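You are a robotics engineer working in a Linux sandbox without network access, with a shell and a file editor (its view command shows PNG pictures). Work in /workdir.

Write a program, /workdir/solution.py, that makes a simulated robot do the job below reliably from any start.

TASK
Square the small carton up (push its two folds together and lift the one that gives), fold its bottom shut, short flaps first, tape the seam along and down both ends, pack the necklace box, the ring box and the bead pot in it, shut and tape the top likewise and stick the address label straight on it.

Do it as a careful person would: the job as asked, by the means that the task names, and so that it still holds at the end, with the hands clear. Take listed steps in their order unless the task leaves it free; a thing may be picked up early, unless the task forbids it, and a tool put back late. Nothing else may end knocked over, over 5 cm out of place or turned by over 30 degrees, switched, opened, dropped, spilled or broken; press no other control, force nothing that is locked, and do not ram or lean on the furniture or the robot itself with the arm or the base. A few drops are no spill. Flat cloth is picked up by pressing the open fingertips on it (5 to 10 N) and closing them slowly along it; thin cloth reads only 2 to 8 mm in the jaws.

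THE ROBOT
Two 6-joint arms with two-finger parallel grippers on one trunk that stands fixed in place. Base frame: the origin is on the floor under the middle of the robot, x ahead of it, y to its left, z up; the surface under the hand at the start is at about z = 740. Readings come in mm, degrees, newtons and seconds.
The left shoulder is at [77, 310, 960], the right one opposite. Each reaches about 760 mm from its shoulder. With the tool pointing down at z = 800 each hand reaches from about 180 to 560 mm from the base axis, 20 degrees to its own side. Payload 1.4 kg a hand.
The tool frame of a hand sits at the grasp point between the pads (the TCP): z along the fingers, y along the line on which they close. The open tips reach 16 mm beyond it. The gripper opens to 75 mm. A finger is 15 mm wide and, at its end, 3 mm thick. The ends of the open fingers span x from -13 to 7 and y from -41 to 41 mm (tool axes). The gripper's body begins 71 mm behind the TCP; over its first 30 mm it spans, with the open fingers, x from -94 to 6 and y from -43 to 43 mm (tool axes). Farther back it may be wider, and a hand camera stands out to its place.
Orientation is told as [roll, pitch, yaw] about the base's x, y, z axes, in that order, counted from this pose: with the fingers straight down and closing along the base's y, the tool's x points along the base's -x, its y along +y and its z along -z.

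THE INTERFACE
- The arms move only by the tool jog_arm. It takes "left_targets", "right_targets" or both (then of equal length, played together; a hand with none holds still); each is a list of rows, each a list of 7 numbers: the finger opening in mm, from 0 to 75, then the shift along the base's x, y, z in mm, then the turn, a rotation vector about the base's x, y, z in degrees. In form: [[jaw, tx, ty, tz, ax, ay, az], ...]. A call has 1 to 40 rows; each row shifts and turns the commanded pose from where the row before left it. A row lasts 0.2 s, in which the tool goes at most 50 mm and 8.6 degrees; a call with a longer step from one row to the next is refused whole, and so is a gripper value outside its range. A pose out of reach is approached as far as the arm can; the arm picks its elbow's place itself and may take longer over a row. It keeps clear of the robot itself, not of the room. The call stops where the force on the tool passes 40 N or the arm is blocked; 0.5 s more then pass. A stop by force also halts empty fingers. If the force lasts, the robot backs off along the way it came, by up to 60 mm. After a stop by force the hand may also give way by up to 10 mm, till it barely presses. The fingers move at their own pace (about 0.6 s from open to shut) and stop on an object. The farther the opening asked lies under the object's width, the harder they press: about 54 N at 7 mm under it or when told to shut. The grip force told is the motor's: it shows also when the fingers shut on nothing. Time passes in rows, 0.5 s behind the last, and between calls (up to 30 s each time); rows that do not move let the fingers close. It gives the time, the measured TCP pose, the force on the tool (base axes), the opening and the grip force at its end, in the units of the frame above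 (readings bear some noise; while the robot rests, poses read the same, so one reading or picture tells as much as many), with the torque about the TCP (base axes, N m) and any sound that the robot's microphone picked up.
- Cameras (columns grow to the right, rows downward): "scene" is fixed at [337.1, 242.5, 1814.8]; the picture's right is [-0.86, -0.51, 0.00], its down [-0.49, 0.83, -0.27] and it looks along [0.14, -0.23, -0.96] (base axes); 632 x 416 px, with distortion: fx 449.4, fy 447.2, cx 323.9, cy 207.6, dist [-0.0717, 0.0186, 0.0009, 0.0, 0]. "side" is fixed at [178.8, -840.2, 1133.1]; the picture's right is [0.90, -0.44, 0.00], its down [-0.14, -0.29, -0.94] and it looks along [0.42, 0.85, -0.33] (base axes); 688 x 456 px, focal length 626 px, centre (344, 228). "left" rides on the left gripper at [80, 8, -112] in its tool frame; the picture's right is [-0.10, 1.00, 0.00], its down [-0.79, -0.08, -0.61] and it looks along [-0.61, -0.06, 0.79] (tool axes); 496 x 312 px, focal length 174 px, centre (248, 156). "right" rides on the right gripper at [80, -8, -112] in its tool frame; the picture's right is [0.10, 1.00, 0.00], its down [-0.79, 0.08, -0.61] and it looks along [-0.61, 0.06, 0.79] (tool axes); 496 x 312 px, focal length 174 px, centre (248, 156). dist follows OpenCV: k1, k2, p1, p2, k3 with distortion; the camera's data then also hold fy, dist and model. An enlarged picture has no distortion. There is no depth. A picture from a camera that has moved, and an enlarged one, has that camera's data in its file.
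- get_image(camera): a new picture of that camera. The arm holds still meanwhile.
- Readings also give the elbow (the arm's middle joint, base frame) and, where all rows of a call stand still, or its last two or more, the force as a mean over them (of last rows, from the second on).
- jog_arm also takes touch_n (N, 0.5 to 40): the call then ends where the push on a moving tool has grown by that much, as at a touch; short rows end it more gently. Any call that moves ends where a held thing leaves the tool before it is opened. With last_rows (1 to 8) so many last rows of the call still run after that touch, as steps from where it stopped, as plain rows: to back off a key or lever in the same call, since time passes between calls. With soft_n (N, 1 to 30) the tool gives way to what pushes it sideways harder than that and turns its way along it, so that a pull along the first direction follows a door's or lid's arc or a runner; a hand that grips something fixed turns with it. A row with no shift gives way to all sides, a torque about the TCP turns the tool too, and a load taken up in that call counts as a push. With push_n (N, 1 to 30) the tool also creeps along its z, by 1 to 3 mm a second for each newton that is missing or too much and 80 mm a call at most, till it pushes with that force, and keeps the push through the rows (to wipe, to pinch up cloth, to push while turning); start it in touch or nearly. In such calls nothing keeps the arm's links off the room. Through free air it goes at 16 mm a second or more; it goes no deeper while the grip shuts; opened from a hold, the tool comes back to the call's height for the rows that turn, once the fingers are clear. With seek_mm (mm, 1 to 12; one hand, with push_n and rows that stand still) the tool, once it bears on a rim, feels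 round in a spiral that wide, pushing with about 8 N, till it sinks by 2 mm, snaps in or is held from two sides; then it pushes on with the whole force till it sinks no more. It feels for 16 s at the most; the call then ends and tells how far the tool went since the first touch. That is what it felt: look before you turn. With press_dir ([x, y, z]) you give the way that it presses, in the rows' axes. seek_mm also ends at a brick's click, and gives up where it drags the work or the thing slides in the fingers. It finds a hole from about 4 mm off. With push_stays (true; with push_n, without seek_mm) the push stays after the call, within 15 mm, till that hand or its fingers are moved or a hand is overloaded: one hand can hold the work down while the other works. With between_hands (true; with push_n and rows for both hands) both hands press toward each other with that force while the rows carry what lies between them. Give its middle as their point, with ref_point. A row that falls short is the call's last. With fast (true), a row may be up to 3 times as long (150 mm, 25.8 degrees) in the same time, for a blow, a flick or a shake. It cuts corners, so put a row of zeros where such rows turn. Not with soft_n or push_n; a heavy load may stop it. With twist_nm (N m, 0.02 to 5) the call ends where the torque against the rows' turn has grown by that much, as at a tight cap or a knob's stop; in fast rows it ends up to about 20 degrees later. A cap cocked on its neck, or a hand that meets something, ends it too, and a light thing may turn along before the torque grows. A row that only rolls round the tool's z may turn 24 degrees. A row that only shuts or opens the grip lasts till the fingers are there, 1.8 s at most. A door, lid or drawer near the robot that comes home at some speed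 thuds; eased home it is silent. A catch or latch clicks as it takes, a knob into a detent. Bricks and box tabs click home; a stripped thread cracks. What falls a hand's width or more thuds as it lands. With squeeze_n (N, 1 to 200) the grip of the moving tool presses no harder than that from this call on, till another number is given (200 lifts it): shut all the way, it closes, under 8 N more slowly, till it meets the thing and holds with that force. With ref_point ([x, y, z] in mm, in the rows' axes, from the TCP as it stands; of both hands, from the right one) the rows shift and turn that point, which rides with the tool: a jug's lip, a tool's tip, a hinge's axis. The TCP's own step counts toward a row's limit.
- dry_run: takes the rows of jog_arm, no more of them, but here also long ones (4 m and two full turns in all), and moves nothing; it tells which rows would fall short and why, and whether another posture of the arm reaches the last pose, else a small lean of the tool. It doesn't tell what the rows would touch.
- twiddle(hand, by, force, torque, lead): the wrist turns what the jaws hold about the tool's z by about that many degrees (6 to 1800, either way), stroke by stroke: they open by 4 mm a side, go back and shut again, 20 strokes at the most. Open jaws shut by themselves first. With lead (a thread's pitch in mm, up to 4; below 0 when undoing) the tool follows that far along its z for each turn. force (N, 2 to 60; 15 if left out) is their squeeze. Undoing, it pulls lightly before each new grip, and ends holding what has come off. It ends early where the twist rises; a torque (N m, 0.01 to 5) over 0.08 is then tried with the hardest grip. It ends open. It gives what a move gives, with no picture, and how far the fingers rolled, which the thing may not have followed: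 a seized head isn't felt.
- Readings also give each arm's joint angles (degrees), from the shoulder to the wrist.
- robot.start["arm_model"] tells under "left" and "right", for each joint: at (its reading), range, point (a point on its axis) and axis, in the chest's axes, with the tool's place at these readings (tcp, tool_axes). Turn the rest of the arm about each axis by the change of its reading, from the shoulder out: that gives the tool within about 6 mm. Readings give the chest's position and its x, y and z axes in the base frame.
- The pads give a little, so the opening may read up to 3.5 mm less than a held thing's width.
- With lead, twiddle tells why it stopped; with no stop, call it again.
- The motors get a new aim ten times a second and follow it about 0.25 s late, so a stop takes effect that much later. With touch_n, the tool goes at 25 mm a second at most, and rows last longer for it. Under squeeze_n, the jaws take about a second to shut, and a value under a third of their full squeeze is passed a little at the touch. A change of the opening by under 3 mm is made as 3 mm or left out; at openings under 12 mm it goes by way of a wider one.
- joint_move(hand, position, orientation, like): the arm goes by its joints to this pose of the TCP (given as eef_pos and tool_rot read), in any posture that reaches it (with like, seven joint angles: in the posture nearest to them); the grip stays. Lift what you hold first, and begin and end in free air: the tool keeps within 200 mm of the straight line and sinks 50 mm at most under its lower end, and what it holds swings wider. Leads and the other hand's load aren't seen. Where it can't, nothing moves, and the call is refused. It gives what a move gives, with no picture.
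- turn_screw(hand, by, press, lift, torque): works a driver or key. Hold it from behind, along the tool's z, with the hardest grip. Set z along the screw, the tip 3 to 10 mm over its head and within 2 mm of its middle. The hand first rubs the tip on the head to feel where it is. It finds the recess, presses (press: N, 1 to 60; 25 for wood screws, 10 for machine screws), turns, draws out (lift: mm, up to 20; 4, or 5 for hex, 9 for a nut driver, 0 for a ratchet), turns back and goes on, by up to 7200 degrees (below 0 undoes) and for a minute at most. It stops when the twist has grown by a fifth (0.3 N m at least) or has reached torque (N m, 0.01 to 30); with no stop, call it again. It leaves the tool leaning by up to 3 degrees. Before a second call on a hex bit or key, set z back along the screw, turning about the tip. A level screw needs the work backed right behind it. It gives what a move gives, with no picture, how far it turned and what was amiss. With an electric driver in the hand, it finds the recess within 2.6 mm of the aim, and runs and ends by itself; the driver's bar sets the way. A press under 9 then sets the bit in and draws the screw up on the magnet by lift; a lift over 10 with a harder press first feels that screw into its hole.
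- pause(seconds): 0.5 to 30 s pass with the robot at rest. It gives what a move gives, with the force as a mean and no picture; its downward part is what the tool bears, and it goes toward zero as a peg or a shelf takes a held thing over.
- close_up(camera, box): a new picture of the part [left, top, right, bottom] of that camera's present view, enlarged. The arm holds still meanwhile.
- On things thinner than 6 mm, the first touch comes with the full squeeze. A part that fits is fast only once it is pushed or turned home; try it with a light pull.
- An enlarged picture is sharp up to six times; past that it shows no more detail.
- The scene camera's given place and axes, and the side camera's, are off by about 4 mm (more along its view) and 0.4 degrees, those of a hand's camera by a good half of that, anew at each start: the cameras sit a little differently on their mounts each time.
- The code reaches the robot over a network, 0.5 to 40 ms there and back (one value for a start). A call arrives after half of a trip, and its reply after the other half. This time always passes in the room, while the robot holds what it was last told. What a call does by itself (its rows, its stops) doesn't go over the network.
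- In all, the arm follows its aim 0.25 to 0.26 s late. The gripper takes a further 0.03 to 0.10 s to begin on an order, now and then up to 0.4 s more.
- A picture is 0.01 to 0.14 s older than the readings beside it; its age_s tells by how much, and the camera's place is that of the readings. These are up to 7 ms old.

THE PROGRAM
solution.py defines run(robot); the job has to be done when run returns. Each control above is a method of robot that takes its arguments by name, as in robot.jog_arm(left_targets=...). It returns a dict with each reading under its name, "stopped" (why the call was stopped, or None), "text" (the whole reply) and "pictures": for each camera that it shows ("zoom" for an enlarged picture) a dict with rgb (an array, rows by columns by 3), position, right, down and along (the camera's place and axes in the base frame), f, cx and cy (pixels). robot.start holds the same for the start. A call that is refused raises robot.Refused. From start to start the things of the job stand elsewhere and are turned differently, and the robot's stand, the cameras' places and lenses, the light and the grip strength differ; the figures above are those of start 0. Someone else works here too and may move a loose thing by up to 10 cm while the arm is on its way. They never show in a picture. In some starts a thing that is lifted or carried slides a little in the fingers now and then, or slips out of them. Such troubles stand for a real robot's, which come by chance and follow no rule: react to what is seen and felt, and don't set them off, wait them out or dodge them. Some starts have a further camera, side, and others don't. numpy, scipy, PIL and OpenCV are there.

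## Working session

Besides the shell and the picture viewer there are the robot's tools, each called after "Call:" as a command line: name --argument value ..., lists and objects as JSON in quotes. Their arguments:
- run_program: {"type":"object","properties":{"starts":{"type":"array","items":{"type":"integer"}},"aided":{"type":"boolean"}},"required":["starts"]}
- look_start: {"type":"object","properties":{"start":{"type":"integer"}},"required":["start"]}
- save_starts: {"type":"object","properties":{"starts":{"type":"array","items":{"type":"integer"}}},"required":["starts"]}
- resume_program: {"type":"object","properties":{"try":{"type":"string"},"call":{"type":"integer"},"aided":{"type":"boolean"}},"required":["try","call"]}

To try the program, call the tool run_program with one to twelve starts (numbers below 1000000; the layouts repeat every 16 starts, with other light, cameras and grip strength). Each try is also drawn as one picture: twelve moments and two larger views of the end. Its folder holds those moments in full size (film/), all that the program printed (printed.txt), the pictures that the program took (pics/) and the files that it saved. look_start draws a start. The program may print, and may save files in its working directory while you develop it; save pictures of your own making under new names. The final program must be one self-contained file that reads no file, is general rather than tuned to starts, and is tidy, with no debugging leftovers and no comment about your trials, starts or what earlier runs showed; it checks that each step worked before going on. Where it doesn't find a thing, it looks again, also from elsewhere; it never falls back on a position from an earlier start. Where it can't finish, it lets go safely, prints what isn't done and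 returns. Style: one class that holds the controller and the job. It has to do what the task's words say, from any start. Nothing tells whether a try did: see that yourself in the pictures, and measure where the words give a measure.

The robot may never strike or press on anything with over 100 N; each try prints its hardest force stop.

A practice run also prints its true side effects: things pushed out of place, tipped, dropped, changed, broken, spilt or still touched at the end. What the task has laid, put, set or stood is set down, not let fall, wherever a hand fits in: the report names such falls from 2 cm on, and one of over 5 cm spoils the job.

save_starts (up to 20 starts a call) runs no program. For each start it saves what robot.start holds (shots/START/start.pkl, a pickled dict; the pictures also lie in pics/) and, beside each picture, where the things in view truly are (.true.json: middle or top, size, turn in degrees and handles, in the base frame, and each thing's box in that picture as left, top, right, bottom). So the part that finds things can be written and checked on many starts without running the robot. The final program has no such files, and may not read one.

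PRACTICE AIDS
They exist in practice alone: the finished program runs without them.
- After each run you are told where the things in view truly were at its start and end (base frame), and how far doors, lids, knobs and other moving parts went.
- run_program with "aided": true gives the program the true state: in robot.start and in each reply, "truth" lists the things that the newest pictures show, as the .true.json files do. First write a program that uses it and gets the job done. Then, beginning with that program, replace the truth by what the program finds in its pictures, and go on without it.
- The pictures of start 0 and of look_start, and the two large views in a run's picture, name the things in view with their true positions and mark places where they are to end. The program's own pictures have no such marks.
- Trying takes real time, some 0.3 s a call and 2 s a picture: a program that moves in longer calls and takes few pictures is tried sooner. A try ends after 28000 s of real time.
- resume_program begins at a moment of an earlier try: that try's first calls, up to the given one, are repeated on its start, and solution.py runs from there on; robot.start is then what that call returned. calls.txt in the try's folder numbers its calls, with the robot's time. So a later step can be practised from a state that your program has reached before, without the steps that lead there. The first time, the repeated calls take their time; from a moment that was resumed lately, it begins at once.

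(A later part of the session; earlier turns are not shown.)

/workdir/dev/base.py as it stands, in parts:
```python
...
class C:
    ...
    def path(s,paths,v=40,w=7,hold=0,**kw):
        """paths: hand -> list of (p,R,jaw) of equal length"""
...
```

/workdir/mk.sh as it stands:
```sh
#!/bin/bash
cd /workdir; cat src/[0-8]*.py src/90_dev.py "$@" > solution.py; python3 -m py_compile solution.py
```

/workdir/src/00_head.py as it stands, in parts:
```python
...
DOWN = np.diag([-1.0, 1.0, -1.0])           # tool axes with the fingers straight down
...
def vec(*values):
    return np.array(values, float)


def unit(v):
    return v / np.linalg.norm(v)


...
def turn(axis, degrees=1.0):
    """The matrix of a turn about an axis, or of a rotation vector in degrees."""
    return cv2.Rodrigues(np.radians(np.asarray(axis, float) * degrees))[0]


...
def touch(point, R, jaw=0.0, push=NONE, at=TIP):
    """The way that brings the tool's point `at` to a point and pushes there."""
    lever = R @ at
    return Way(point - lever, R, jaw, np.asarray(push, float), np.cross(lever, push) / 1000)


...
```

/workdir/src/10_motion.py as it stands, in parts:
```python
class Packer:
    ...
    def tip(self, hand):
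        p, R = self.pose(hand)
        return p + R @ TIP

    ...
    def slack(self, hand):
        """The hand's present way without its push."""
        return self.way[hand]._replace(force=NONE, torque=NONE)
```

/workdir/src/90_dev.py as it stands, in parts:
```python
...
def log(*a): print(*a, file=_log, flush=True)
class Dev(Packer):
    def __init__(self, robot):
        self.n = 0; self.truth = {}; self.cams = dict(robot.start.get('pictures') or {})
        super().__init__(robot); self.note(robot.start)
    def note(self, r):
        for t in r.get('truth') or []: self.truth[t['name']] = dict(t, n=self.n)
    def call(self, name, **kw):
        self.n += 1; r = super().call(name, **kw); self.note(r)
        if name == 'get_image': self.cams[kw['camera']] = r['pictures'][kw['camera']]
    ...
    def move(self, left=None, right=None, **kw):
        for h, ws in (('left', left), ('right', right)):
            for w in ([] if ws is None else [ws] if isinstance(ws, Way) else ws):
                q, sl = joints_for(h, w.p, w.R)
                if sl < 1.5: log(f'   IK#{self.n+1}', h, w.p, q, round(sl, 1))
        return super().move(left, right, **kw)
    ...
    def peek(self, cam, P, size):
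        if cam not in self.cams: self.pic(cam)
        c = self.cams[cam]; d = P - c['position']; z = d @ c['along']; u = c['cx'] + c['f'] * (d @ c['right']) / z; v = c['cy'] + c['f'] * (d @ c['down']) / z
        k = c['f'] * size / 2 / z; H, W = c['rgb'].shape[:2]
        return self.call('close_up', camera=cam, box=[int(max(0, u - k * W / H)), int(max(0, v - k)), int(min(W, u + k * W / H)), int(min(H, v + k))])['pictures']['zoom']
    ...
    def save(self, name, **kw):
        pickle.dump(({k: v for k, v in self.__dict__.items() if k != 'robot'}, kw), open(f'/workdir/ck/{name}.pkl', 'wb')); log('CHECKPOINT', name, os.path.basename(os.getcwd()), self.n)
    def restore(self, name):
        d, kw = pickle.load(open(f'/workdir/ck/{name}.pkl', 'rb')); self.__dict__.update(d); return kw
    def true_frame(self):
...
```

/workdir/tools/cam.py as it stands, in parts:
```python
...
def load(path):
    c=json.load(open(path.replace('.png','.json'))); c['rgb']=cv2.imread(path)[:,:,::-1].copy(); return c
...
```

View /workdir/start0/pics/000_scene.png

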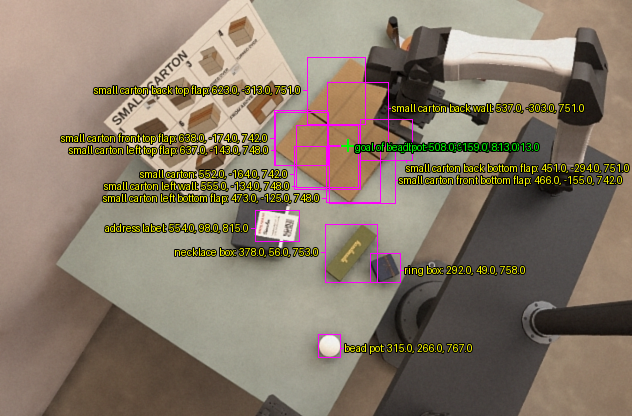

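```bash
cd /workdir && python3 - <<'E'
import json
d=json.load(open('shots/2/pics/000_scene.true.json')) if __import__('os').path.exists('shots/2/pics/000_scene.true.json') else None
for t in (d if isinstance(d,list) else d.get('things',d)): print(json.dumps(t)[:420])
E
ls shots/2 shots/2/pics; cat tools/summ.py | head -30; python3 tools/summ.py; cat runs/020*/log.txt | head -40
```

```text
{"name": "small carton", "centre": [438.0, -122.0, 742.0], "size": [200.0, 101.0, 4.0], "yaw": -90.0, "tilt": 0, "foot_top_z": [740.0, 743.0]}
{"name": "necklace box", "centre": [497.0, 101.0, 753.0], "size": [140.0, 44.0, 26.0], "yaw": 110.0, "tilt": 0, "foot_top_z": [740.0, 766.0], "box": [379, 264, 442, 310]}
{"name": "small carton inside", "top": [394.0, -122.0, 813.0], "size": [188.0, 128.0], "yaw": -90.0}
{"name": "ring box", "centre": [560.0, 265.0, 758.0], "size": [50.0, 50.0, 36.0], "yaw": 19.0, "tilt": 0, "foot_top_z": [740.0, 776.0], "box": [424, 343, 457, 376]}
{"name": "bead pot", "centre": [370.0, 194.0, 767.0], "size": [48.0, 48.0, 55.0], "yaw": -110.0, "tilt": 0, "foot_top_z": [740.0, 795.0], "box": [463, 268, 490, 291]}
{"name": "address label", "centre": [660.0, 131.0, 815.0], "size": [60.0, 90.0, 0.0], "yaw": -120.0, "tilt": 0, "foot_top_z": [814.0, 816.0], "box": [346, 326, 393, 363]}
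{"name": "small carton left bottom flap", "centre": [356.0, -91.0, 748.0], "handles": [[329.0, -114.0, 749.0]], "moves": "turns", "axis": [-0.01, -1.0, 0.03], "pivot": [392.0, -92.0, 748.0], "now": 0.0, "shut_open": [90.0, 0.0], "box": [367, 164, 424, 220]}
{"name": "small carton front bottom flap", "centre": [352.0, -122.0, 742.0], "handles": [[325.0, -89.0, 742.0]], "moves": "turns", "axis": [0.01, 1.0, 0.0], "pivot": [388.0, -122.0, 742.0], "now": 0.0, "shut_open": [90.0, 0.0], "box": [367, 162, 425, 215]}
{"name": "small carton left wall", "centre": [439.0, -92.0, 748.0], "moves": "turns", "axis": [-1.0, 0.01, 0.0], "pivot": [438.0, -162.0, 749.0], "now": 2.0, "shut_open": [90.0, 0.0], "box": [338, 180, 404, 247]}
{"name": "small carton back bottom flap", "centre": [351.0, -261.0, 751.0], "handles": [[323.0, -294.0, 751.0]], "moves": "turns", "axis": [-0.01, -1.0, 0.0], "pivot": [387.0, -262.0, 751.0], "now": 0.0, "shut_open": [90.0, 0.0], "box": [316, 109, 387, 179]}
{"name": "small carton right bottom flap", "centre": [355.0, -292.0, 744.0], "handles": [[328.0, -269.0, 743.0]], "moves": "turns", "axis": [0.01, 1.0, -0.03], "pivot": [390.0, -292.0, 744.0], "now": -0.0, "shut_open": [90.0, 0.0]}
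{"name": "small carton back wall", "centre": [437.0, -262.0, 751.0], "moves": "turns", "axis": [-1.0, 0.01, 0.0], "pivot": [436.0, -362.0, 749.0], "now": 178.0, "shut_open": [90.0, 0.0], "box": [285, 124, 368, 206]}
{"name": "small carton left top flap", "centre": [521.0, -93.0, 748.0], "handles": [[548.0, -93.0, 748.0]], "moves": "turns", "axis": [0.01, 1.0, -0.03], "pivot": [485.0, -93.0, 748.0], "now": 0.0, "shut_open": [90.0, 0.0], "box": [317, 205, 375, 265]}
{"name": "small carton right wall", "centre": [437.0, -293.0, 744.0], "moves": "turns", "axis": [-1.0, 0.01, 0.0], "pivot": [438.0, -222.0, 743.0], "now": 2.0, "shut_open": [90.0, 0.0]}
{"name": "small carton front top flap", "centre": [525.0, -123.0, 742.0], "handles": [[552.0, -123.0, 742.0]], "moves": "turns", "axis": [-0.01, -1.0, 0.0], "pivot": [489.0, -123.0, 742.0], "now": 0.0, "shut_open": [90.0, 0.0], "box": [301, 205, 369, 266]}
{"name": "small carton back top flap", "centre": [524.0, -263.0, 751.0], "handles": [[551.0, -263.0, 751.0]], "moves": "turns", "axis": [0.01, 1.0, 0.0], "pivot": [488.0, -263.0, 751.0], "now": 0.0, "shut_open": [90.0, 0.0], "box": [264, 150, 336, 223]}
shots/2:
pics
start.pkl

shots/2/pics:
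000_left.json
000_left.png
000_left.true.json
000_right.json
000_right.png
000_right.true.json
000_scene.json
000_scene.png
000_scene.true.json
000_side.json
000_side.png
000_side.true.json
import json,glob,pickle
for s in range(16):
    T={}
    for f in glob.glob(f'shots/{s}/pics/*.true.json'):
        for t in json.load(open(f))['things']: T[t['name']]=t
    d=pickle.load(open(f'shots/{s}/start.pkl','rb'))
    print(s, list(d['pictures']), 'chest',d['chest position'],'L',d['left_eef_pos'],'R',d['right_eef_pos'],'scene',d['pictures']['scene']['position'],d['pictures']['scene']['f'])
    for n,t in T.items():
        if 'moves' in t and 'back wall' not in n: continue
        print('    ',n,{k:v for k,v in t.items() if k not in('name','box','moves','shut_open')})
0 ['scene', 'right', 'left', 'side'] chest [0.2, -0.0, 960.1] L [272.0, 445.8, 980.8] R [368.6, -210.6, 954.7] scene [ 337.1  242.5 1814.8] 449.4
     small carton {'centre': [552.0, -164.0, 742.0], 'size': [200.0, 101.0, 4.0], 'yaw': -96.0, 'tilt': 0, 'foot_top_z': [740.0, 743.0]}
     necklace box {'centre': [378.0, 56.0, 753.0], 'size': [140.0, 44.0, 26.0], 'yaw': 81.0, 'tilt': 0, 'foot_top_z': [740.0, 766.0]}
     small carton inside {'top': [508.0, -159.0, 813.0], 'size': [188.0, 128.0], 'yaw': -96.0}
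     ring box {'centre': [292.0, 49.0, 758.0], 'size': [50.0, 50.0, 36.0], 'yaw': 53.0, 'tilt': 0, 'foot_top_z': [740.0, 776.0]}
     bead pot {'centre': [315.0, 266.0, 767.0], 'size': [48.0, 48.0, 55.0], 'yaw': 86.0, 'tilt': 0, 'foot_top_z': [740.0, 795.0]}
     address label {'centre': [554.0, 98.0, 815.0], 'size': [60.0, 90.0, 0.0], 'yaw': -69.0, 'tilt': 0, 'foot_top_z': [814.0, 816.0]}
     small carton back wall {'centre': [537.0, -303.0, 751.0], 'axis': [-0.99, 0.11, 0.0], 'pivot': [526.0, -403.0, 749.0], 'now': 178.0}
1 ['scene', 'right', 'left', 'side'] chest [-0.1, 0.1, 960.1] L [287.3, 419.3, 952.9] R [341.3, -199.2, 955.5] scene [ 322.5  331.2 1837.2] 496.6
     small carton {'centre': [483.0, -184.0, 742.0], 'size': [200.0, 101.0, 4.0], 'yaw': -76.0, 'tilt': 0, 'foot_top_z': [740.0, 743.0]}
     necklace box {'centre': [617.0, 108.0, 753.0], 'size': [140.0, 44.0, 26.0], 'yaw': 135.0, 'tilt': 0, 'foot_top_z': [740.0, 766.0]}
     small carton inside {'top': [440.0, -195.0, 813.0], 'size': [188.0, 128.0], 'yaw': -76.0}
     ring box {'centre': [410.0, -26.0, 758.0], 'size': [50.0, 50.0, 36.0], 'yaw': -113.0, 'tilt': 0, 'foot_top_z': [740.0, 776.0]}
     bead pot {'centre': [414.0, 57.0, 767.0], 'size': [48.0, 48.0, 55.0], 'yaw': -9.0, 'tilt': 0, 'foot_top_z': [740.0, 795.0]}
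     address label {'centre': [680.0, -91.0, 815.0], 'size': [60.0, 90.0, 0.0], 'yaw': -58.0, 'tilt': 0, 'foot_top_z': [814.0, 816.0]}
     small carton back wall {'centre': [517.0, -319.0, 751.0], 'axis': [-0.97, -0.24, 0.0], 'pivot': [542.0, -416.0, 749.0], 'now': 178.0}
     label feeder {'centre': [712.0, -71.0, 777.0], 'size': [120.0, 118.0, 75.0], 'yaw': -58.0, 'tilt': 0, 'foot_top_z': [740.0, 815.0]}
2 ['scene', 'right', 'left', 'side'] chest [0.1, -0.0, 960.1] L [257.4, 465.8, 1009.0] R [310.7, -122.1, 955.6] scene [ 731.9   62.2 1885.5] 479.2
     small carton {'centre': [438.0, -122.0, 742.0], 'size': [200.0, 101.0, 4.0], 'yaw': -90.0, 'tilt': 0, 'foot_top_z': [740.0, 743.0]}
     necklace box {'centre': [497.0, 101.0, 753.0], 'size': [140.0, 44.0, 26.0], 'yaw': 110.0, 'tilt': 0, 'foot_top_z': [740.0, 766.0]}
     small carton inside {'top': [394.0, -122.0, 813.0], 'size': [188.0, 128.0], 'yaw': -90.0}
     ring box {'centre': [560.0, 265.0, 758.0], 'size': [50.0, 50.0, 36.0], 'yaw': 19.0, 'tilt': 0, 'foot_top_z': [740.0, 776.0]}
     bead pot {'centre': [370.0, 194.0, 767.0], 'size': [48.0, 48.0, 55.0], 'yaw': -110.0, 'tilt': 0, 'foot_top_z': [740.0, 795.0]}
     address label {'centre': [660.0, 131.0, 815.0], 'size': [60.0, 90.0, 0.0], 'yaw': -120.0, 'tilt': 0, 'foot_top_z': [814.0, 816.0]}
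     small carton back wall {'centre': [437.0, -262.0, 751.0], 'axis': [-1.0, 0.01, 0.0], 'pivot': [436.0, -362.0, 749.0], 'now': 178.0}
3 ['scene', 'right', 'left', 'side'] chest [0.1, 0.0, 960.1] L [283.8, 429.1, 994.5] R [281.3, -178.9, 1027.6] scene [ 367.1  205.  1839.9] 468.0
     small carton {'centre': [449.0, -176.0, 742.0], 'size': [200.0, 101.0, 4.0], 'yaw': 13.0, 'tilt': 0, 'foot_top_z': [740.0, 743.0]}
     necklace box {'centre': [453.0, 86.0, 753.0], 'size': [140.0, 44.0, 26.0], 'yaw': -86.0, 'tilt': 0, 'foot_top_z': [740.0, 766.0]}
     small carton inside {'top': [459.0, -220.0, 813.0], 'size': [188.0, 128.0], 'yaw': 13.0}
     ring box {'centre': [375.0, 43.0, 758.0], 'size': [50.0, 50.0, 36.0], 'yaw': -52.0, 'tilt': 0, 'foot_top_z': [740.0, 776.0]}
     bead pot {'centre': [376.0, 126.0, 767.0], 'size': [48.0, 48.0, 55.0], 'yaw': 144.0, 'tilt': 0, 'foot_top_z': [740.0, 795.0]}
     address label {'centre': [629.0, 96.0, 815.0], 'size': [60.0, 90.0, 0.0], 'yaw': -112.0, 'tilt': 0, 'foot_top_z': [814.0, 816.0]}
     small carton back wall {'centre': [585.0, -145.0, 751.0], 'axis': [0.22, -0.97, 0.0], 'pivot': [683.0, -122.0, 749.0], 'now': 178.0}
4 ['scene', 'right', 'left', 'side'] chest [-0.1, -0.0, 959.9] L [298.4, 406.7, 981.2] R [334.7, -293.2, 1000.4] scene [ 188.9   95.8 1767.5] 393.0
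     small carton {'centre': [475.0, -249.0, 742.0], 'size': [200.0, 101.0, 4.0], 'yaw': 0.0, 'tilt': 0, 'foot_top_z': [740.0, 743.0]}
     necklace box {'centre': [431.0, 43.0, 753.0], 'size': [140.0, 44.0, 26.0], 'yaw': 179.0, 'tilt': 0, 'foot_top_z': [740.0, 766.0]}
     small carton inside {'top': [475.0, -293.0, 813.0], 'size': [188.0, 128.0], 'yaw': 0.0}
     ring box {'centre': [463.0, -61.0, 758.0], 'size': [50.0, 50.0, 36.0], 'yaw': 178.0, 'tilt': 0, 'foot_top_z': [740.0, 776.0]}
     bead pot {'centre': [521.0, 140.0, 767.0], 'size': [48.0, 48.0, 55.0], 'yaw': 166.0, 'tilt': 0, 'foot_top_z': [740.0, 795.0]}
     address label {'centre': [617.0, 81.0, 815.0], 'size': [60.0, 90.0, 0.0], 'yaw': -78.0, 'tilt': 0, 'foot_top_z': [814.0, 816.0]}
     red tape gun {'centre': [499.0, -513.0, 769.0], 'size': [307.0, 125.0, 58.0], 'yaw': 5.0, 'tilt': 0, 'foot_top_z': [740.0, 798.0], 'handles': [[407.0, -538.0, 769.0]]}
     small carton back wall {'centre': [615.0, -249.0, 751.0], 'axis': [0.0, -1.0, 0.0], 'pivot': [715.0, -249.0, 749.0], 'now': 178.0}
5 ['scene', 'right', 'left', 'side'] chest [-0.0, 0.1, 959.9] L [372.5, 297.0, 955.1] R [261.8, -81.0, 1011.5] scene [ 156.   304.4 1766.9] 437.1
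     small carton {'centre': [419.0, -54.0, 742.0], 'size': [200.0, 101.0, 4.0], 'yaw': -90.0, 'tilt': 0, 'foot_top_z': [740.0, 743.0]}
     necklace box {'centre': [346.0, 379.0, 753.0], 'size': [140.0, 44.0, 26.0], 'yaw': -2.0, 'tilt': 0, 'foot_top_z': [740.0, 766.0]}
     small carton inside {'top': [374.0, -54.0, 813.0], 'size': [188.0, 128.0], 'yaw': -90.0}
     ring box {'centre': [310.0, 113.0, 758.0], 'size': [50.0, 50.0, 36.0], 'yaw': -62.0, 'tilt': 0, 'foot_top_z': [740.0, 776.0]}
     bead pot {'centre': [350.0, 215.0, 767.0], 'size': [48.0, 48.0, 55.0], 'yaw': -30.0, 'tilt': 0, 'foot_top_z': [740.0, 795.0]}
     address label {'centre': [458.0, 208.0, 815.0], 'size': [60.0, 90.0, 0.0], 'yaw': -103.0, 'tilt': 0, 'foot_top_z': [814.0, 816.0]}
     label feeder {'centre': [495.0, 199.0, 777.0], 'size': [120.0, 118.0, 75.0], 'yaw': -103.0, 'tilt': 0, 'foot_top_z': [740.0, 815.0]}
     small carton back wall {'centre': [419.0, -194.0, 751.0], 'axis': [-1.0, 0.0, 0.0], 'pivot': [420.0, -294.0, 749.0], 'now': 178.0}
6 ['scene', 'right', 'left', 'side'] chest [-0.0, -0.0, 960.2] L [306.2, 133.1, 984.9] R [310.6, -122.0, 1004.5] scene [ 163.1  217.3 1777.6] 404.2
     small carton {'centre': [381.0, -57.0, 742.0], 'size': [200.0, 101.0, 4.0], 'yaw': -58.0, 'tilt': 0, 'foot_top_z': [740.0, 743.0]}
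     necklace box {'centre': [415.0, 233.0, 753.0], 'size': [140.0, 44.0, 26.0], 'yaw': 32.0, 'tilt': 0, 'foot_top_z': [740.0, 766.0]}
     small carton inside {'top': [343.0, -80.0, 813.0], 'size': [188.0, 128.0], 'yaw': -58.0}
     ring box {'centre': [595.0, 11.0, 758.0], 'size': [50.0, 50.0, 36.0], 'yaw': -173.0, 'tilt': 0, 'foot_top_z': [740.0, 776.0]}
     bead pot {'centre': [393.0, 112.0, 767.0], 'size': [48.0, 48.0, 55.0], 'yaw': 92.0, 'tilt': 0, 'foot_top_z': [740.0, 795.0]}
     address label {'centre': [535.0, 241.0, 815.0], 'size': [60.0, 90.0, 0.0], 'yaw': -88.0, 'tilt': 0, 'foot_top_z': [814.0, 816.0]}
     small carton back wall {'centre': [454.0, -176.0, 751.0], 'axis': [-0.85, -0.52, 0.0], 'pivot': [506.0, -261.0, 749.0], 'now': 178.0}
7 ['scene', 'right', 'left', 'side'] chest [0.0, -0.0, 960.1] L [344.6, 196.5, 955.0] R [266.1, -72.1, 1010.0] scene [ 314.4    7.3 1768.8] 407.5
     small carton {'centre': [447.0, -38.0, 742.0], 'size': [200.0, 101.0, 4.0], 'yaw': 1.0, 'tilt': 0, 'foot_top_z': [740.0, 743.0]}
     necklace box {'centre': [479.0, 248.0, 753.0], 'size': [140.0, 44.0, 26.0], 'yaw': 75.0, 'tilt': 0, 'foot_top_z': [740.0, 766.0]}
     small carton inside {'top': [447.0, -83.0, 813.0], 'size': [188.0, 128.0], 'yaw': 1.0}
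     ring box {'centre': [379.0, 146.0, 758.0], 'size': [50.0, 50.0, 36.0], 'yaw': -175.0, 'tilt': 0, 'foot_top_z': [740.0, 776.0]}
     bead pot {'centre': [358.0, 219.0, 767.0], 'size': [48.0, 48.0, 55.0], 'yaw': -178.0, 'tilt': 0, 'foot_top_z': [740.0, 795.0]}
     address label {'centre': [604.0, 238.0, 815.0], 'size': [60.0, 90.0, 0.0], 'yaw': -122.0, 'tilt': 0, 'foot_top_z': [814.0, 816.0]}
     label feeder {'centre': [636.0, 217.0, 777.0], 'size': [120.0, 118.0, 75.0], 'yaw': -122.0, 'tilt': 0, 'foot_top_z': [740.0, 815.0]}
     small carton back wall {'centre': [586.0, -36.0, 751.0], 'axis': [0.02, -1.0, 0.0], 'pivot': [686.0, -34.0, 749.0], 'now': 178.0}
8 ['scene', 'right', 'left', 'side'] chest [-0.1, 0.1, 959.9] L [282.8, 428.7, 1002.1] R [289.7, -165.8, 1009.1] scene [ 327.1  238.2 1852.4] 425.8
     necklace box {'centre': [443.0, 192.0, 753.0], 'size': [140.0, 44.0, 26.0], 'yaw': -17.0, 'tilt': 0, 'foot_top_z': [740.0, 766.0]}
     small carton inside {'top': [430.0, -180.0, 813.0], 'size': [188.0, 128.0], 'yaw': -90.0}
     ring box {'centre': [603.0, -40.0, 758.0], 'size': [50.0, 50.0, 36.0], 'yaw': 40.0, 'tilt': 0, 'foot_top_z': [740.0, 776.0]}
     bead pot {'centre': [419.0, 3.0, 767.0], 'size': [48.0, 48.0, 55.0], 'yaw': -1.0, 'tilt': 0, 'foot_top_z': [740.0, 795.0]}
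     address label {'centre': [588.0, 80.0, 815.0], 'size': [60.0, 90.0, 0.0], 'yaw': -90.0, 'tilt': 0, 'foot_top_z': [814.0, 816.0]}
     small carton back wall {'centre': [475.0, -320.0, 751.0], 'axis': [-1.0, 0.0, 0.0], 'pivot': [475.0, -420.0, 749.0], 'now': 178.0}
9 ['scene', 'right', 'left', 'side'] chest [0.0, 0.0, 960.0] L [302.7, 390.7, 988.5] R [301.0, -256.1, 955.5] scene [ 590.8   62.3 1835.5] 518.5
     small carton {'centre': [432.0, -261.0, 742.0], 'size': [200.0, 101.0, 4.0], 'yaw': -61.0, 'tilt': 0, 'foot_top_z': [740.0, 743.0]}
     necklace box {'centre': [372.0, 102.0, 753.0], 'size': [140.0, 44.0, 26.0], 'yaw': 171.0, 'tilt': 0, 'foot_top_z': [740.0, 766.0]}
     small carton inside {'top': [393.0, -283.0, 813.0], 'size': [188.0, 128.0], 'yaw': -61.0}
     ring box {'centre': [407.0, -34.0, 758.0], 'size': [50.0, 50.0, 36.0], 'yaw': -20.0, 'tilt': 0, 'foot_top_z': [740.0, 776.0]}
     bead pot {'centre': [523.0, -90.0, 767.0], 'size': [48.0, 48.0, 55.0], 'yaw': 96.0, 'tilt': 0, 'foot_top_z': [740.0, 795.0]}
     address label {'centre': [583.0, 46.0, 815.0], 'size': [60.0, 90.0, 0.0], 'yaw': -111.0, 'tilt': 0, 'foot_top_z': [814.0, 816.0]}
     small carton back wall {'centre': [500.0, -383.0, 751.0], 'axis': [-0.87, -0.49, 0.0], 'pivot': [548.0, -471.0, 749.0], 'now': 178.0}
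     red tape gun {'centre': [448.0, -613.0, 769.0], 'size': [307.0, 125.0, 58.0], 'yaw': 5.0, 'tilt': 0, 'foot_top_z': [740.0, 798.0], 'handles': [[357.0, -638.0, 769.0]]}
10 ['scene', 'right', 'left', 'side'] chest [0.1, -0.1, 959.9] L [313.1, 116.7, 955.6] R [340.6, -198.1, 955.2] scene [ 821.3  284.4 2074.5] 527.0
     small carton {'centre': [475.0, -180.0, 742.0], 'size': [200.0, 101.0, 4.0], 'yaw': -90.0, 'tilt': 0, 'foot_top_z': [740.0, 743.0]}
     necklace box {'centre': [601.0, -38.0, 753.0], 'size': [140.0, 44.0, 26.0], 'yaw': 9.0, 'tilt': 0, 'foot_top_z': [740.0, 766.0]}
     small carton inside {'top': [430.0, -180.0, 813.0], 'size': [188.0, 128.0], 'yaw': -90.0}
     ring box {'centre': [441.0, 187.0, 758.0], 'size': [50.0, 50.0, 36.0], 'yaw': -140.0, 'tilt': 0, 'foot_top_z': [740.0, 776.0]}
     bead pot {'centre': [342.0, 143.0, 767.0], 'size': [48.0, 48.0, 55.0], 'yaw': -43.0, 'tilt': 0, 'foot_top_z': [740.0, 795.0]}
     address label {'centre': [588.0, 80.0, 815.0], 'size': [60.0, 90.0, 0.0], 'yaw': -90.0, 'tilt': 0, 'foot_top_z': [814.0, 816.0]}
     small carton back wall {'centre': [475.0, -320.0, 751.0], 'axis': [-1.0, 0.0, 0.0], 'pivot': [475.0, -420.0, 749.0], 'now': 178.0}
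11 ['scene', 'right', 'left', 'side'] chest [0.1, 0.0, 960.1] L [302.4, 398.2, 953.7] R [293.7, -264.6, 976.1] scene [ 670.8   96.7 1827. ] 467.7
     necklace box {'centre': [412.0, 84.0, 753.0], 'size': [140.0, 44.0, 26.0], 'yaw': 177.0, 'tilt': 0, 'foot_top_z': [740.0, 766.0]}
     small carton inside {'top': [379.0, -292.0, 813.0], 'size': [188.0, 128.0], 'yaw': -63.0}
     ring box {'centre': [364.0, -50.0, 758.0], 'size': [50.0, 50.0, 36.0], 'yaw': 149.0, 'tilt': 0, 'foot_top_z': [740.0, 776.0]}
     bead pot {'centre': [404.0, 210.0, 767.0], 'size': [48.0, 48.0, 55.0], 'yaw': 14.0, 'tilt': 0, 'foot_top_z': [740.0, 795.0]}
     address label {'centre': [556.0, 36.0, 815.0], 'size': [60.0, 90.0, 0.0], 'yaw': -127.0, 'tilt': 0, 'foot_top_z': [814.0, 816.0]}
     small carton back wall {'centre': [482.0, -396.0, 751.0], 'axis': [-0.89, -0.45, 0.0], 'pivot': [527.0, -486.0, 749.0], 'now': 178.0}
     red tape gun {'centre': [499.0, -563.0, 769.0], 'size': [307.0, 125.0, 58.0], 'yaw': 5.0, 'tilt': 0, 'foot_top_z': [740.0, 798.0], 'handles': [[407.0, -588.0, 769.0]]}
12 ['scene', 'right', 'left', 'side'] chest [-0.1, 0.2, 960.1] L [291.0, 564.3, 956.0] R [258.7, -86.2, 1011.1] scene [ 199.5  311.8 1805.9] 427.7
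     small carton {'centre': [436.0, -63.0, 742.0], 'size': [200.0, 101.0, 4.0], 'yaw': -106.0, 'tilt': 0, 'foot_top_z': [740.0, 743.0]}
     necklace box {'centre': [336.0, 152.0, 753.0], 'size': [140.0, 44.0, 26.0], 'yaw': 171.0, 'tilt': 0, 'foot_top_z': [740.0, 766.0]}
     small carton inside {'top': [393.0, -50.0, 813.0], 'size': [188.0, 128.0], 'yaw': -106.0}
     ring box {'centre': [367.0, 334.0, 758.0], 'size': [50.0, 50.0, 36.0], 'yaw': 117.0, 'tilt': 0, 'foot_top_z': [740.0, 776.0]}
     bead pot {'centre': [475.0, 218.0, 767.0], 'size': [48.0, 48.0, 55.0], 'yaw': -163.0, 'tilt': 0, 'foot_top_z': [740.0, 795.0]}
     address label {'centre': [570.0, 131.0, 815.0], 'size': [60.0, 90.0, 0.0], 'yaw': -81.0, 'tilt': 0, 'foot_top_z': [814.0, 816.0]}
     small carton back wall {'centre': [396.0, -197.0, 751.0], 'axis': [-0.96, 0.28, 0.0], 'pivot': [368.0, -293.0, 749.0], 'now': 178.0}
13 ['scene', 'right', 'left', 'side'] chest [-0.0, -0.0, 959.9] L [286.5, 421.0, 984.9] R [291.8, -162.3, 1020.3] scene [ 344.7  365.6 1755.1] 527.0
     small carton {'centre': [435.0, -177.0, 742.0], 'size': [200.0, 101.0, 4.0], 'yaw': -27.0, 'tilt': 0, 'foot_top_z': [740.0, 743.0]}
     necklace box {'centre': [490.0, 86.0, 753.0], 'size': [140.0, 44.0, 26.0], 'yaw': 107.0, 'tilt': 0, 'foot_top_z': [740.0, 766.0]}
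     small carton inside {'top': [415.0, -216.0, 813.0], 'size': [188.0, 128.0], 'yaw': -27.0}
     ring box {'centre': [362.0, 19.0, 758.0], 'size': [50.0, 50.0, 36.0], 'yaw': -77.0, 'tilt': 0, 'foot_top_z': [740.0, 776.0]}
     bead pot {'centre': [619.0, -24.0, 767.0], 'size': [48.0, 48.0, 55.0], 'yaw': -32.0, 'tilt': 0, 'foot_top_z': [740.0, 795.0]}
     address label {'centre': [622.0, 99.0, 815.0], 'size': [60.0, 90.0, 0.0], 'yaw': -78.0, 'tilt': 0, 'foot_top_z': [814.0, 816.0]}
     small carton back wall {'centre': [559.0, -241.0, 751.0], 'axis': [-0.46, -0.89, 0.0], 'pivot': [648.0, -287.0, 749.0], 'now': 178.0}
14 ['scene', 'right', 'left', 'side'] chest [0.2, -0.1, 960.1] L [324.3, 86.4, 955.3] R [280.6, -181.3, 1019.9] scene [ 713.3   25.4 1778.9] 527.0
     small carton {'centre': [424.0, -192.0, 742.0], 'size': [200.0, 101.0, 4.0], 'yaw': -79.0, 'tilt': 0, 'foot_top_z': [740.0, 743.0]}
     necklace box {'centre': [420.0, 10.0, 753.0], 'size': [140.0, 44.0, 26.0], 'yaw': -94.0, 'tilt': 0, 'foot_top_z': [740.0, 766.0]}
     small carton inside {'top': [380.0, -200.0, 813.0], 'size': [188.0, 128.0], 'yaw': -79.0}
     ring box {'centre': [277.0, -38.0, 758.0], 'size': [50.0, 50.0, 36.0], 'yaw': -146.0, 'tilt': 0, 'foot_top_z': [740.0, 776.0]}
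     bead pot {'centre': [398.0, 134.0, 767.0], 'size': [48.0, 48.0, 55.0], 'yaw': 72.0, 'tilt': 0, 'foot_top_z': [740.0, 795.0]}
     address label {'centre': [538.0, 30.0, 815.0], 'size': [60.0, 90.0, 0.0], 'yaw': -90.0, 'tilt': 0, 'foot_top_z': [814.0, 816.0]}
     label feeder {'centre': [576.0, 30.0, 777.0], 'size': [120.0, 118.0, 75.0], 'yaw': -90.0, 'tilt': 0, 'foot_top_z': [740.0, 815.0]}
     small carton back wall {'centre': [450.0, -329.0, 751.0], 'axis': [-0.98, -0.19, 0.0], 'pivot': [469.0, -428.0, 749.0], 'now': 178.0}
15 ['scene', 'right', 'left', 'side'] chest [-0.1, 0.1, 960.1] L [263.2, 458.0, 1012.3] R [315.9, -112.1, 955.7] scene [ 352.7  210.2 1801.7] 527.0
     small carton {'centre': [413.0, -93.0, 742.0], 'size': [200.0, 101.0, 4.0], 'yaw': -92.0, 'tilt': 0, 'foot_top_z': [740.0, 743.0]}
     necklace box {'centre': [471.0, 102.0, 753.0], 'size': [140.0, 44.0, 26.0], 'yaw': -90.0, 'tilt': 0, 'foot_top_z': [740.0, 766.0]}
     small carton inside {'top': [369.0, -91.0, 813.0], 'size': [188.0, 128.0], 'yaw': -92.0}
     ring box {'centre': [585.0, 39.0, 758.0], 'size': [50.0, 50.0, 36.0], 'yaw': 108.0, 'tilt': 0, 'foot_top_z': [740.0, 776.0]}
     bead pot {'centre': [316.0, 65.0, 767.0], 'size': [48.0, 48.0, 55.0], 'yaw': 53.0, 'tilt': 0, 'foot_top_z': [740.0, 795.0]}
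     address label {'centre': [586.0, 186.0, 815.0], 'size': [60.0, 90.0, 0.0], 'yaw': -79.0, 'tilt': 0, 'foot_top_z': [814.0, 816.0]}
     small carton back wall {'centre': [409.0, -232.0, 751.0], 'axis': [-1.0, 0.03, 0.0], 'pivot': [405.0, -332.0, 749.0], 'now': 178.0}
     red tape gun {'centre': [499.0, -463.0, 769.0], 'size': [307.0, 125.0, 58.0], 'yaw': 5.0, 'tilt': 0, 'foot_top_z': [740.0, 798.0], 'handles': [[407.0, -488.0, 769.0]]}
90 c=[444.0, -122.0, 743.0] yaw=-91.0 tilt=1 walls=90.0,90.0,90.0 bot(l,r,f,b)=[-0.0, -0.0, 0.0, -0.0] top=[0.0, -0.0, 0.0, 0.0]
#6  l tip=[438.3 -19.8 744. ] dp=[ 9.9 -4.5 20.8] dr=2.8 F=[1.1 1.4 4.6] w=0.0 
#6  r tip=[ 438.5 -229.9  878.6] dp=[-2.8 -9.   5.1] dr=2.0 F=[-2.1 -3.   2.6] w=0.0 
free c=[444.0, -121.0, 742.0] yaw=-91.0 tilt=0 walls=40.5,139.5,40.5 bot(l,r,f,b)=[-0.0, -0.0, 0.0, 0.0] top=[0.0, -0.0, 0.1, 0.0]
#8  l tip=[438.7 -19.2 743.2] dp=[ 13.6 -15.   29. ] dr=5.2 F=[0.1 1.8 7. ] w=0.0 
#8  r tip=[ 440.4 -351.4  799.4] dp=[-0.3  2.   2.8] dr=0.7 F=[-0.5  0.9  0.8] w=0.0 
98 c=[443.0, -124.0, 743.0] yaw=-92.0 tilt=1 walls=101.0,79.0,101.0 bot(l,r,f,b)=[0.0, -0.0, 0.5, 0.0] top=[3.7, -0.0, 0.1, 0.0]
#10  l tip=[438.4 -19.9 744.1] dp=[ 9.9 -4.7 20.7] dr=2.9 F=[-0.7  2.4  5.2] w=0.0 
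#10  r tip=[ 431.1 -213.8  867.7] dp=[ -7.4 -19.5  12.4] dr=5.0 F=[-2.6 -5.3  1. ] w=0.0 
left away c=[443.0, -120.0, 742.0] yaw=-91.0 tilt=0 walls=101.7,78.3,101.7 bot(l,r,f,b)=[-0.0, -0.0, 0.5, 0.0] top=[1.5, -0.0, 0.1, 0.0]
#12  l tip=[437.4  78.3 857.8] dp=[-0.5 -0.8 -3.2] dr=0.7 F=[-0.5 -0.4 -0.8] w=0.0 
#12  r tip=[ 433.3 -206.9  867.2] dp=[ -5.5 -12.7  11.9] dr=4.1 F=[-1.5 -1.4  2.8] w=0.0 
   IK right [ 437.4 -132.9  848.7] [-45.4 -15.4  -2. ] [ 36.   67.3  41.2  94.8 132.5  53.6] -6.8
   IK right [ 429.  -119.2  830.9] [-50.9 -15.7  -1.7] [ 38.7  84.7  14.  112.9 134.6  61.1] -24.9
   IK right [ 421.6 -109.5  809.4] [-50.9 -15.8  -1.7] [ 40.1  87.2  14.  111.6 133.9  62.8] -23.6
   ! right hand out of reach, approached as far as the arm can: row 7 (row 7: joint 4 at its end (1 is at the shoulder); short by 6.0 mm and 1.0 degrees)
148 c=[450.0, -116.0, 742.0] yaw=-89.0 tilt=0 walls=123.9,56.1,123.9 bot(l,r,f,b)=[-0.0, -0.0, 0.5, 0.0] top=[1.4, -0.0, 0.1, 0.0]
#14  l tip=[437.4  78.  858.5] dp=[-0.5 -1.1 -2.5] dr=0.6 F=[ 0.7 -0.1 -0.6] w=0.0 
#14  r tip=[ 440.4 -156.3  850.2] dp=[ 16.  -35.7  52. ] dr=7.6 F=[-3.1 -1.5  2.6] w=0.0 
   IK right [ 437.  -130.6  858.1] [-48. -15.  -0.] [ 36.9  69.9  35.4 100.1 134.3  54.1] -12.1
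free c=[457.0, -77.0, 742.0] yaw=-89.0 tilt=0 walls=67.7,112.3,67.7 bot(l,r,f,b)=[-0.0, -0.0, 0.5, 0.0] top=[1.4, -0.0, 0.1, 0.0]
#16  l tip=[437.7  78.1 858.7] dp=[-0.3 -1.  -2.3] dr=0.5 F=[ 0.1  0.7 -0.7] w=0.0 
#16  r tip=[ 454.9 -311.   911.7] dp=[ 14.7 -33.6  41.9] dr=7.3 F=[ 0.7  1.3 -0.2] w=0.0 
```

```bash
cd /workdir && python3 - <<'E'
import re
s=open('src/90_dev.py').read()
s=s.replace("""pickle.dump(({k: v for k, v in self.__dict__.items() if k != 'robot'}, kw), open(f'/workdir/ck/{name}.pkl', 'wb')); log""","""_P(open(f'/workdir/ck/{name}.pkl', 'wb')).dump(({k: v for k, v in self.__dict__.items() if k != 'robot'}, kw)); log""")
s=s.replace("d, kw = pickle.load(open(f'/workdir/ck/{name}.pkl', 'rb'))","d, kw = _U(open(f'/workdir/ck/{name}.pkl', 'rb')).load()")
s=s.replace("class Dev(Packer):","""class _P(pickle.Pickler):
    def persistent_id(self, o):
        if isinstance(o, type) and globals().get(o.__name__) is o and o.__module__ == Packer.__module__: return o.__name__
class _U(pickle.Unpickler):
    def persistent_load(self, n): return globals()[n]
class Dev(Packer):""")
s+='''    def wall(self, P):
        self.peek('side' if 'side' in self.cams else 'scene', P, 350); return self.truth['small carton left wall']['now']
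'''
open('src/90_dev.py','w').write(s)
E
cat > dev/e11.py <<'E'
def trial(c,ll,rl,down,lift=22):
    t=c.truth['small carton']; o=vec(*t['centre'][:2],740); Q=turn(Z,t['yaw']+90); ex=-Q@Y
    RL=Q@turn(Y,-10)@turn(X,-ll)@DOWN; RR=Q@turn(Y,-15)@turn(X,rl)@DOWN
    a=o-ex*115; b=o+ex*255
    c.move(touch(a+Z*40,RL),touch(b+Z*40,RR))
    c.move([touch(a+Z*12,RL),touch(a,RL,push=-5*Z)],[touch(b+Z*12,RR),touch(b,RR,push=-2*Z)],speed=80)
    a=o-ex*101+Z; b=o+ex*243
    c.move(touch(a,RL,push=ex*8-Z*5),touch(b,RR,push=-ex*8-Z),speed=25)
    d=ex*343+Z*lift; u=unit(d); out=[]
    for F in (9,13,17,21,25,29):
        ok=c.move(touch(a,RL,push=u*F-Z*(down+F*.1)),touch(a+d,RR,push=-u*F+Z*.4),speed=30,rest=2)
        w=c.wall(o+ex*70); out.append((F,w,round(-c.read['left_ft_force']@ex),round(c.read['right_ft_force']@ex),round(c.tip('right')[2]-740)))
        if w>5 or not ok: break
    log('TRIAL',ll,rl,down,out)
    c.move(touch(a,RL,push=ex*5-Z*5),touch(b+Z*3,RR,push=-ex*5),speed=30)
    c.move([c.slack('left'),touch(a-ex*15+Z*5,RL),touch(a-ex*15+Z*40,RL)],[c.slack('right'),touch(b+ex*15+Z*5,RR),touch(b+ex*15+Z*60,RR)],speed=80)
    if w>2.5:
        c.wall(o); t=c.truth['small carton']; o=vec(*t['centre'][:2],740); p=o+ex*150; R=Q@turn(Y,-15)@DOWN
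        log('  rest',c.truth['small carton left wall']['now'])
        c.move(right=[touch(p+Z*60,R),touch(p+Z*10,R,push=-Z*3),touch(p+Z*60,R)],speed=80)
    log('  flat',c.wall(o))
def run(robot):
    c=Dev(robot)
    t=c.truth['small carton']; o=vec(*t['centre'][:2],740); Q=turn(Z,t['yaw']+90); ex=-Q@Y
    c.move(touch(o-ex*115+Z*120,Q@turn(Y,-10)@turn(X,-20)@DOWN),touch(o+ex*255+Z*120,Q@turn(Y,-15)@DOWN))
    for ll,rl,down in ((35,2,6),(35,25,6),(35,-12,6),(15,2,6),(-12,2,6),(-12,-12,6),(-12,25,6),(-25,2,10)):
        trial(c,ll,rl,down)
E
sed -i 's/round(-c.read\[.left_ft_force.\]@ex)/round(-np.array(c.read["left_ft_force"])@ex)/; s/round(c.read\[.right_ft_force.\]@ex)/round(np.array(c.read["right_ft_force"])@ex)/' dev/e11.py; ./mk.sh dev/e11.py
```

```text
(no output)
```

Call:
run_program --starts '[2]' --aided true

```text
start 2: the program ran to its end; ended at 147 s after 137 calls; force stops 2, the hardest at 40 N; side effects: order gun was pushed out of place; order carton back is still touched; picture: runs/022_start2/film.png
truly, at the start (base frame, mm): small carton middle [438.0, -122.0, 742.0], turned -90.0 degrees; necklace box middle [497.0, 101.0, 753.0], turned 110.0 degrees; small carton inside top [394.0, -122.0, 813.0], turned -90.0 degrees; ring box middle [560.0, 265.0, 758.0], turned 19.0 degrees; bead pot middle [370.0, 194.0, 767.0], turned -110.0 degrees; address label middle [660.0, 131.0, 815.0], turned -120.0 degrees; small carton left bottom flap middle [356.0, -91.0, 748.0], turned to 0.0 degrees (shut 90.0, open 0.0); small carton front bottom flap middle [352.0, -122.0, 742.0], turned to 0.0 degrees (shut 90.0, open 0.0); small carton left wall middle [439.0, -92.0, 748.0], turned to 2.0 degrees (shut 90.0, open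 0.0); small carton back bottom flap middle [351.0, -261.0, 751.0], turned to 0.0 degrees (shut 90.0, open 0.0); small carton right bottom flap middle [355.0, -292.0, 744.0], turned to -0.0 degrees (shut 90.0, open 0.0); small carton back wall middle [437.0, -262.0, 751.0], turned to 178.0 degrees (shut 90.0, open 0.0); small carton left top flap middle [521.0, -93.0, 748.0], turned to 0.0 degrees (shut 90.0, open 0.0); small carton right wall middle [437.0, -293.0, 744.0], turned to 2.0 degrees (shut 90.0, open 0.0); small carton front top flap middle [525.0, -123.0, 742.0], turned to 0.0 degrees (shut 90.0, open 0.0); small carton back top flap middle [524.0, -263.0, 751.0], turned to 0.0 degrees (shut 90.0, open 0.0)
truly, at the end (base frame, mm): small carton middle [423.0, -465.0, 742.0], turned -53.0 degrees; necklace box middle [497.0, 101.0, 753.0], turned 110.0 degrees; small carton inside top [388.0, -492.0, 814.0], turned -53.0 degrees; ring box middle [560.0, 265.0, 758.0], turned 19.0 degrees; bead pot middle [370.0, 194.0, 767.0], turned -110.0 degrees; address label middle [660.0, 131.0, 815.0], turned -120.0 degrees; small carton back wall middle [507.0, -577.0, 750.0], turned to 178.0 degrees (shut 90.0, open 0.0); small carton right wall middle [526.0, -601.0, 744.0], turned to 2.0 degrees (shut 90.0, open 0.0); small carton back bottom flap middle [438.0, -629.0, 750.0], turned to 0.4 degrees (shut 90.0, open 0.0); small carton right bottom flap middle [460.0, -650.0, 744.0], turned to 0.0 degrees (shut 90.0, open 0.0); small carton back top flap middle [576.0, -525.0, 750.0], turned to 0.1 degrees (shut 90.0, open 0.0); small carton right top flap middle [591.0, -551.0, 744.0], turned to 0.0 degrees (shut 90.0, open 0.0); small carton front bottom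 flap middle [354.0, -517.0, 742.0], turned to 0.2 degrees (shut 90.0, open 0.0); small carton left wall middle [405.0, -441.0, 748.0], turned to 2.0 degrees (shut 90.0, open 0.0); small carton left bottom flap middle [339.0, -490.0, 748.0], turned to -0.0 degrees (shut 90.0, open 0.0); small carton front top flap middle [492.0, -413.0, 742.0], turned to 0.2 degrees (shut 90.0, open 0.0)
truly, parts that move: small carton left bottom flap turns from 90 (shut) to 0 (open) degrees: 0 at the start, -0.1 to 0 on the way, -0 at the end; small carton front bottom flap turns from 90 (shut) to 0 (open) degrees: 0 at the start, 0 to 0.2 on the way, 0.2 at the end; small carton left wall turns from 90 (shut) to 0 (open) degrees: 2 at the start, 2 to 10.4 on the way, 2 at the end; small carton back bottom flap turns from 90 (shut) to 0 (open) degrees: 0 at the start, 0 to 0.4 on the way, 0.4 at the end; small carton right bottom flap turns from 90 (shut) to 0 (open) degrees: -0 at the start, -0.1 to -0 on the way, 0 at the end; small carton back wall turns from 90 (shut) to 0 (open) degrees: 178 at the start, 169.6 to 178 on the way, 178 at the end; small carton left top flap turns from 90 (shut) to 0 (open) degrees: 0 at the start, 0 to 0 on the way, 0 at the end; small carton right wall turns from 90 (shut) to 0 (open) degrees: 2 at the start, 2 to 10.4 on the way, 2 at the end
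```

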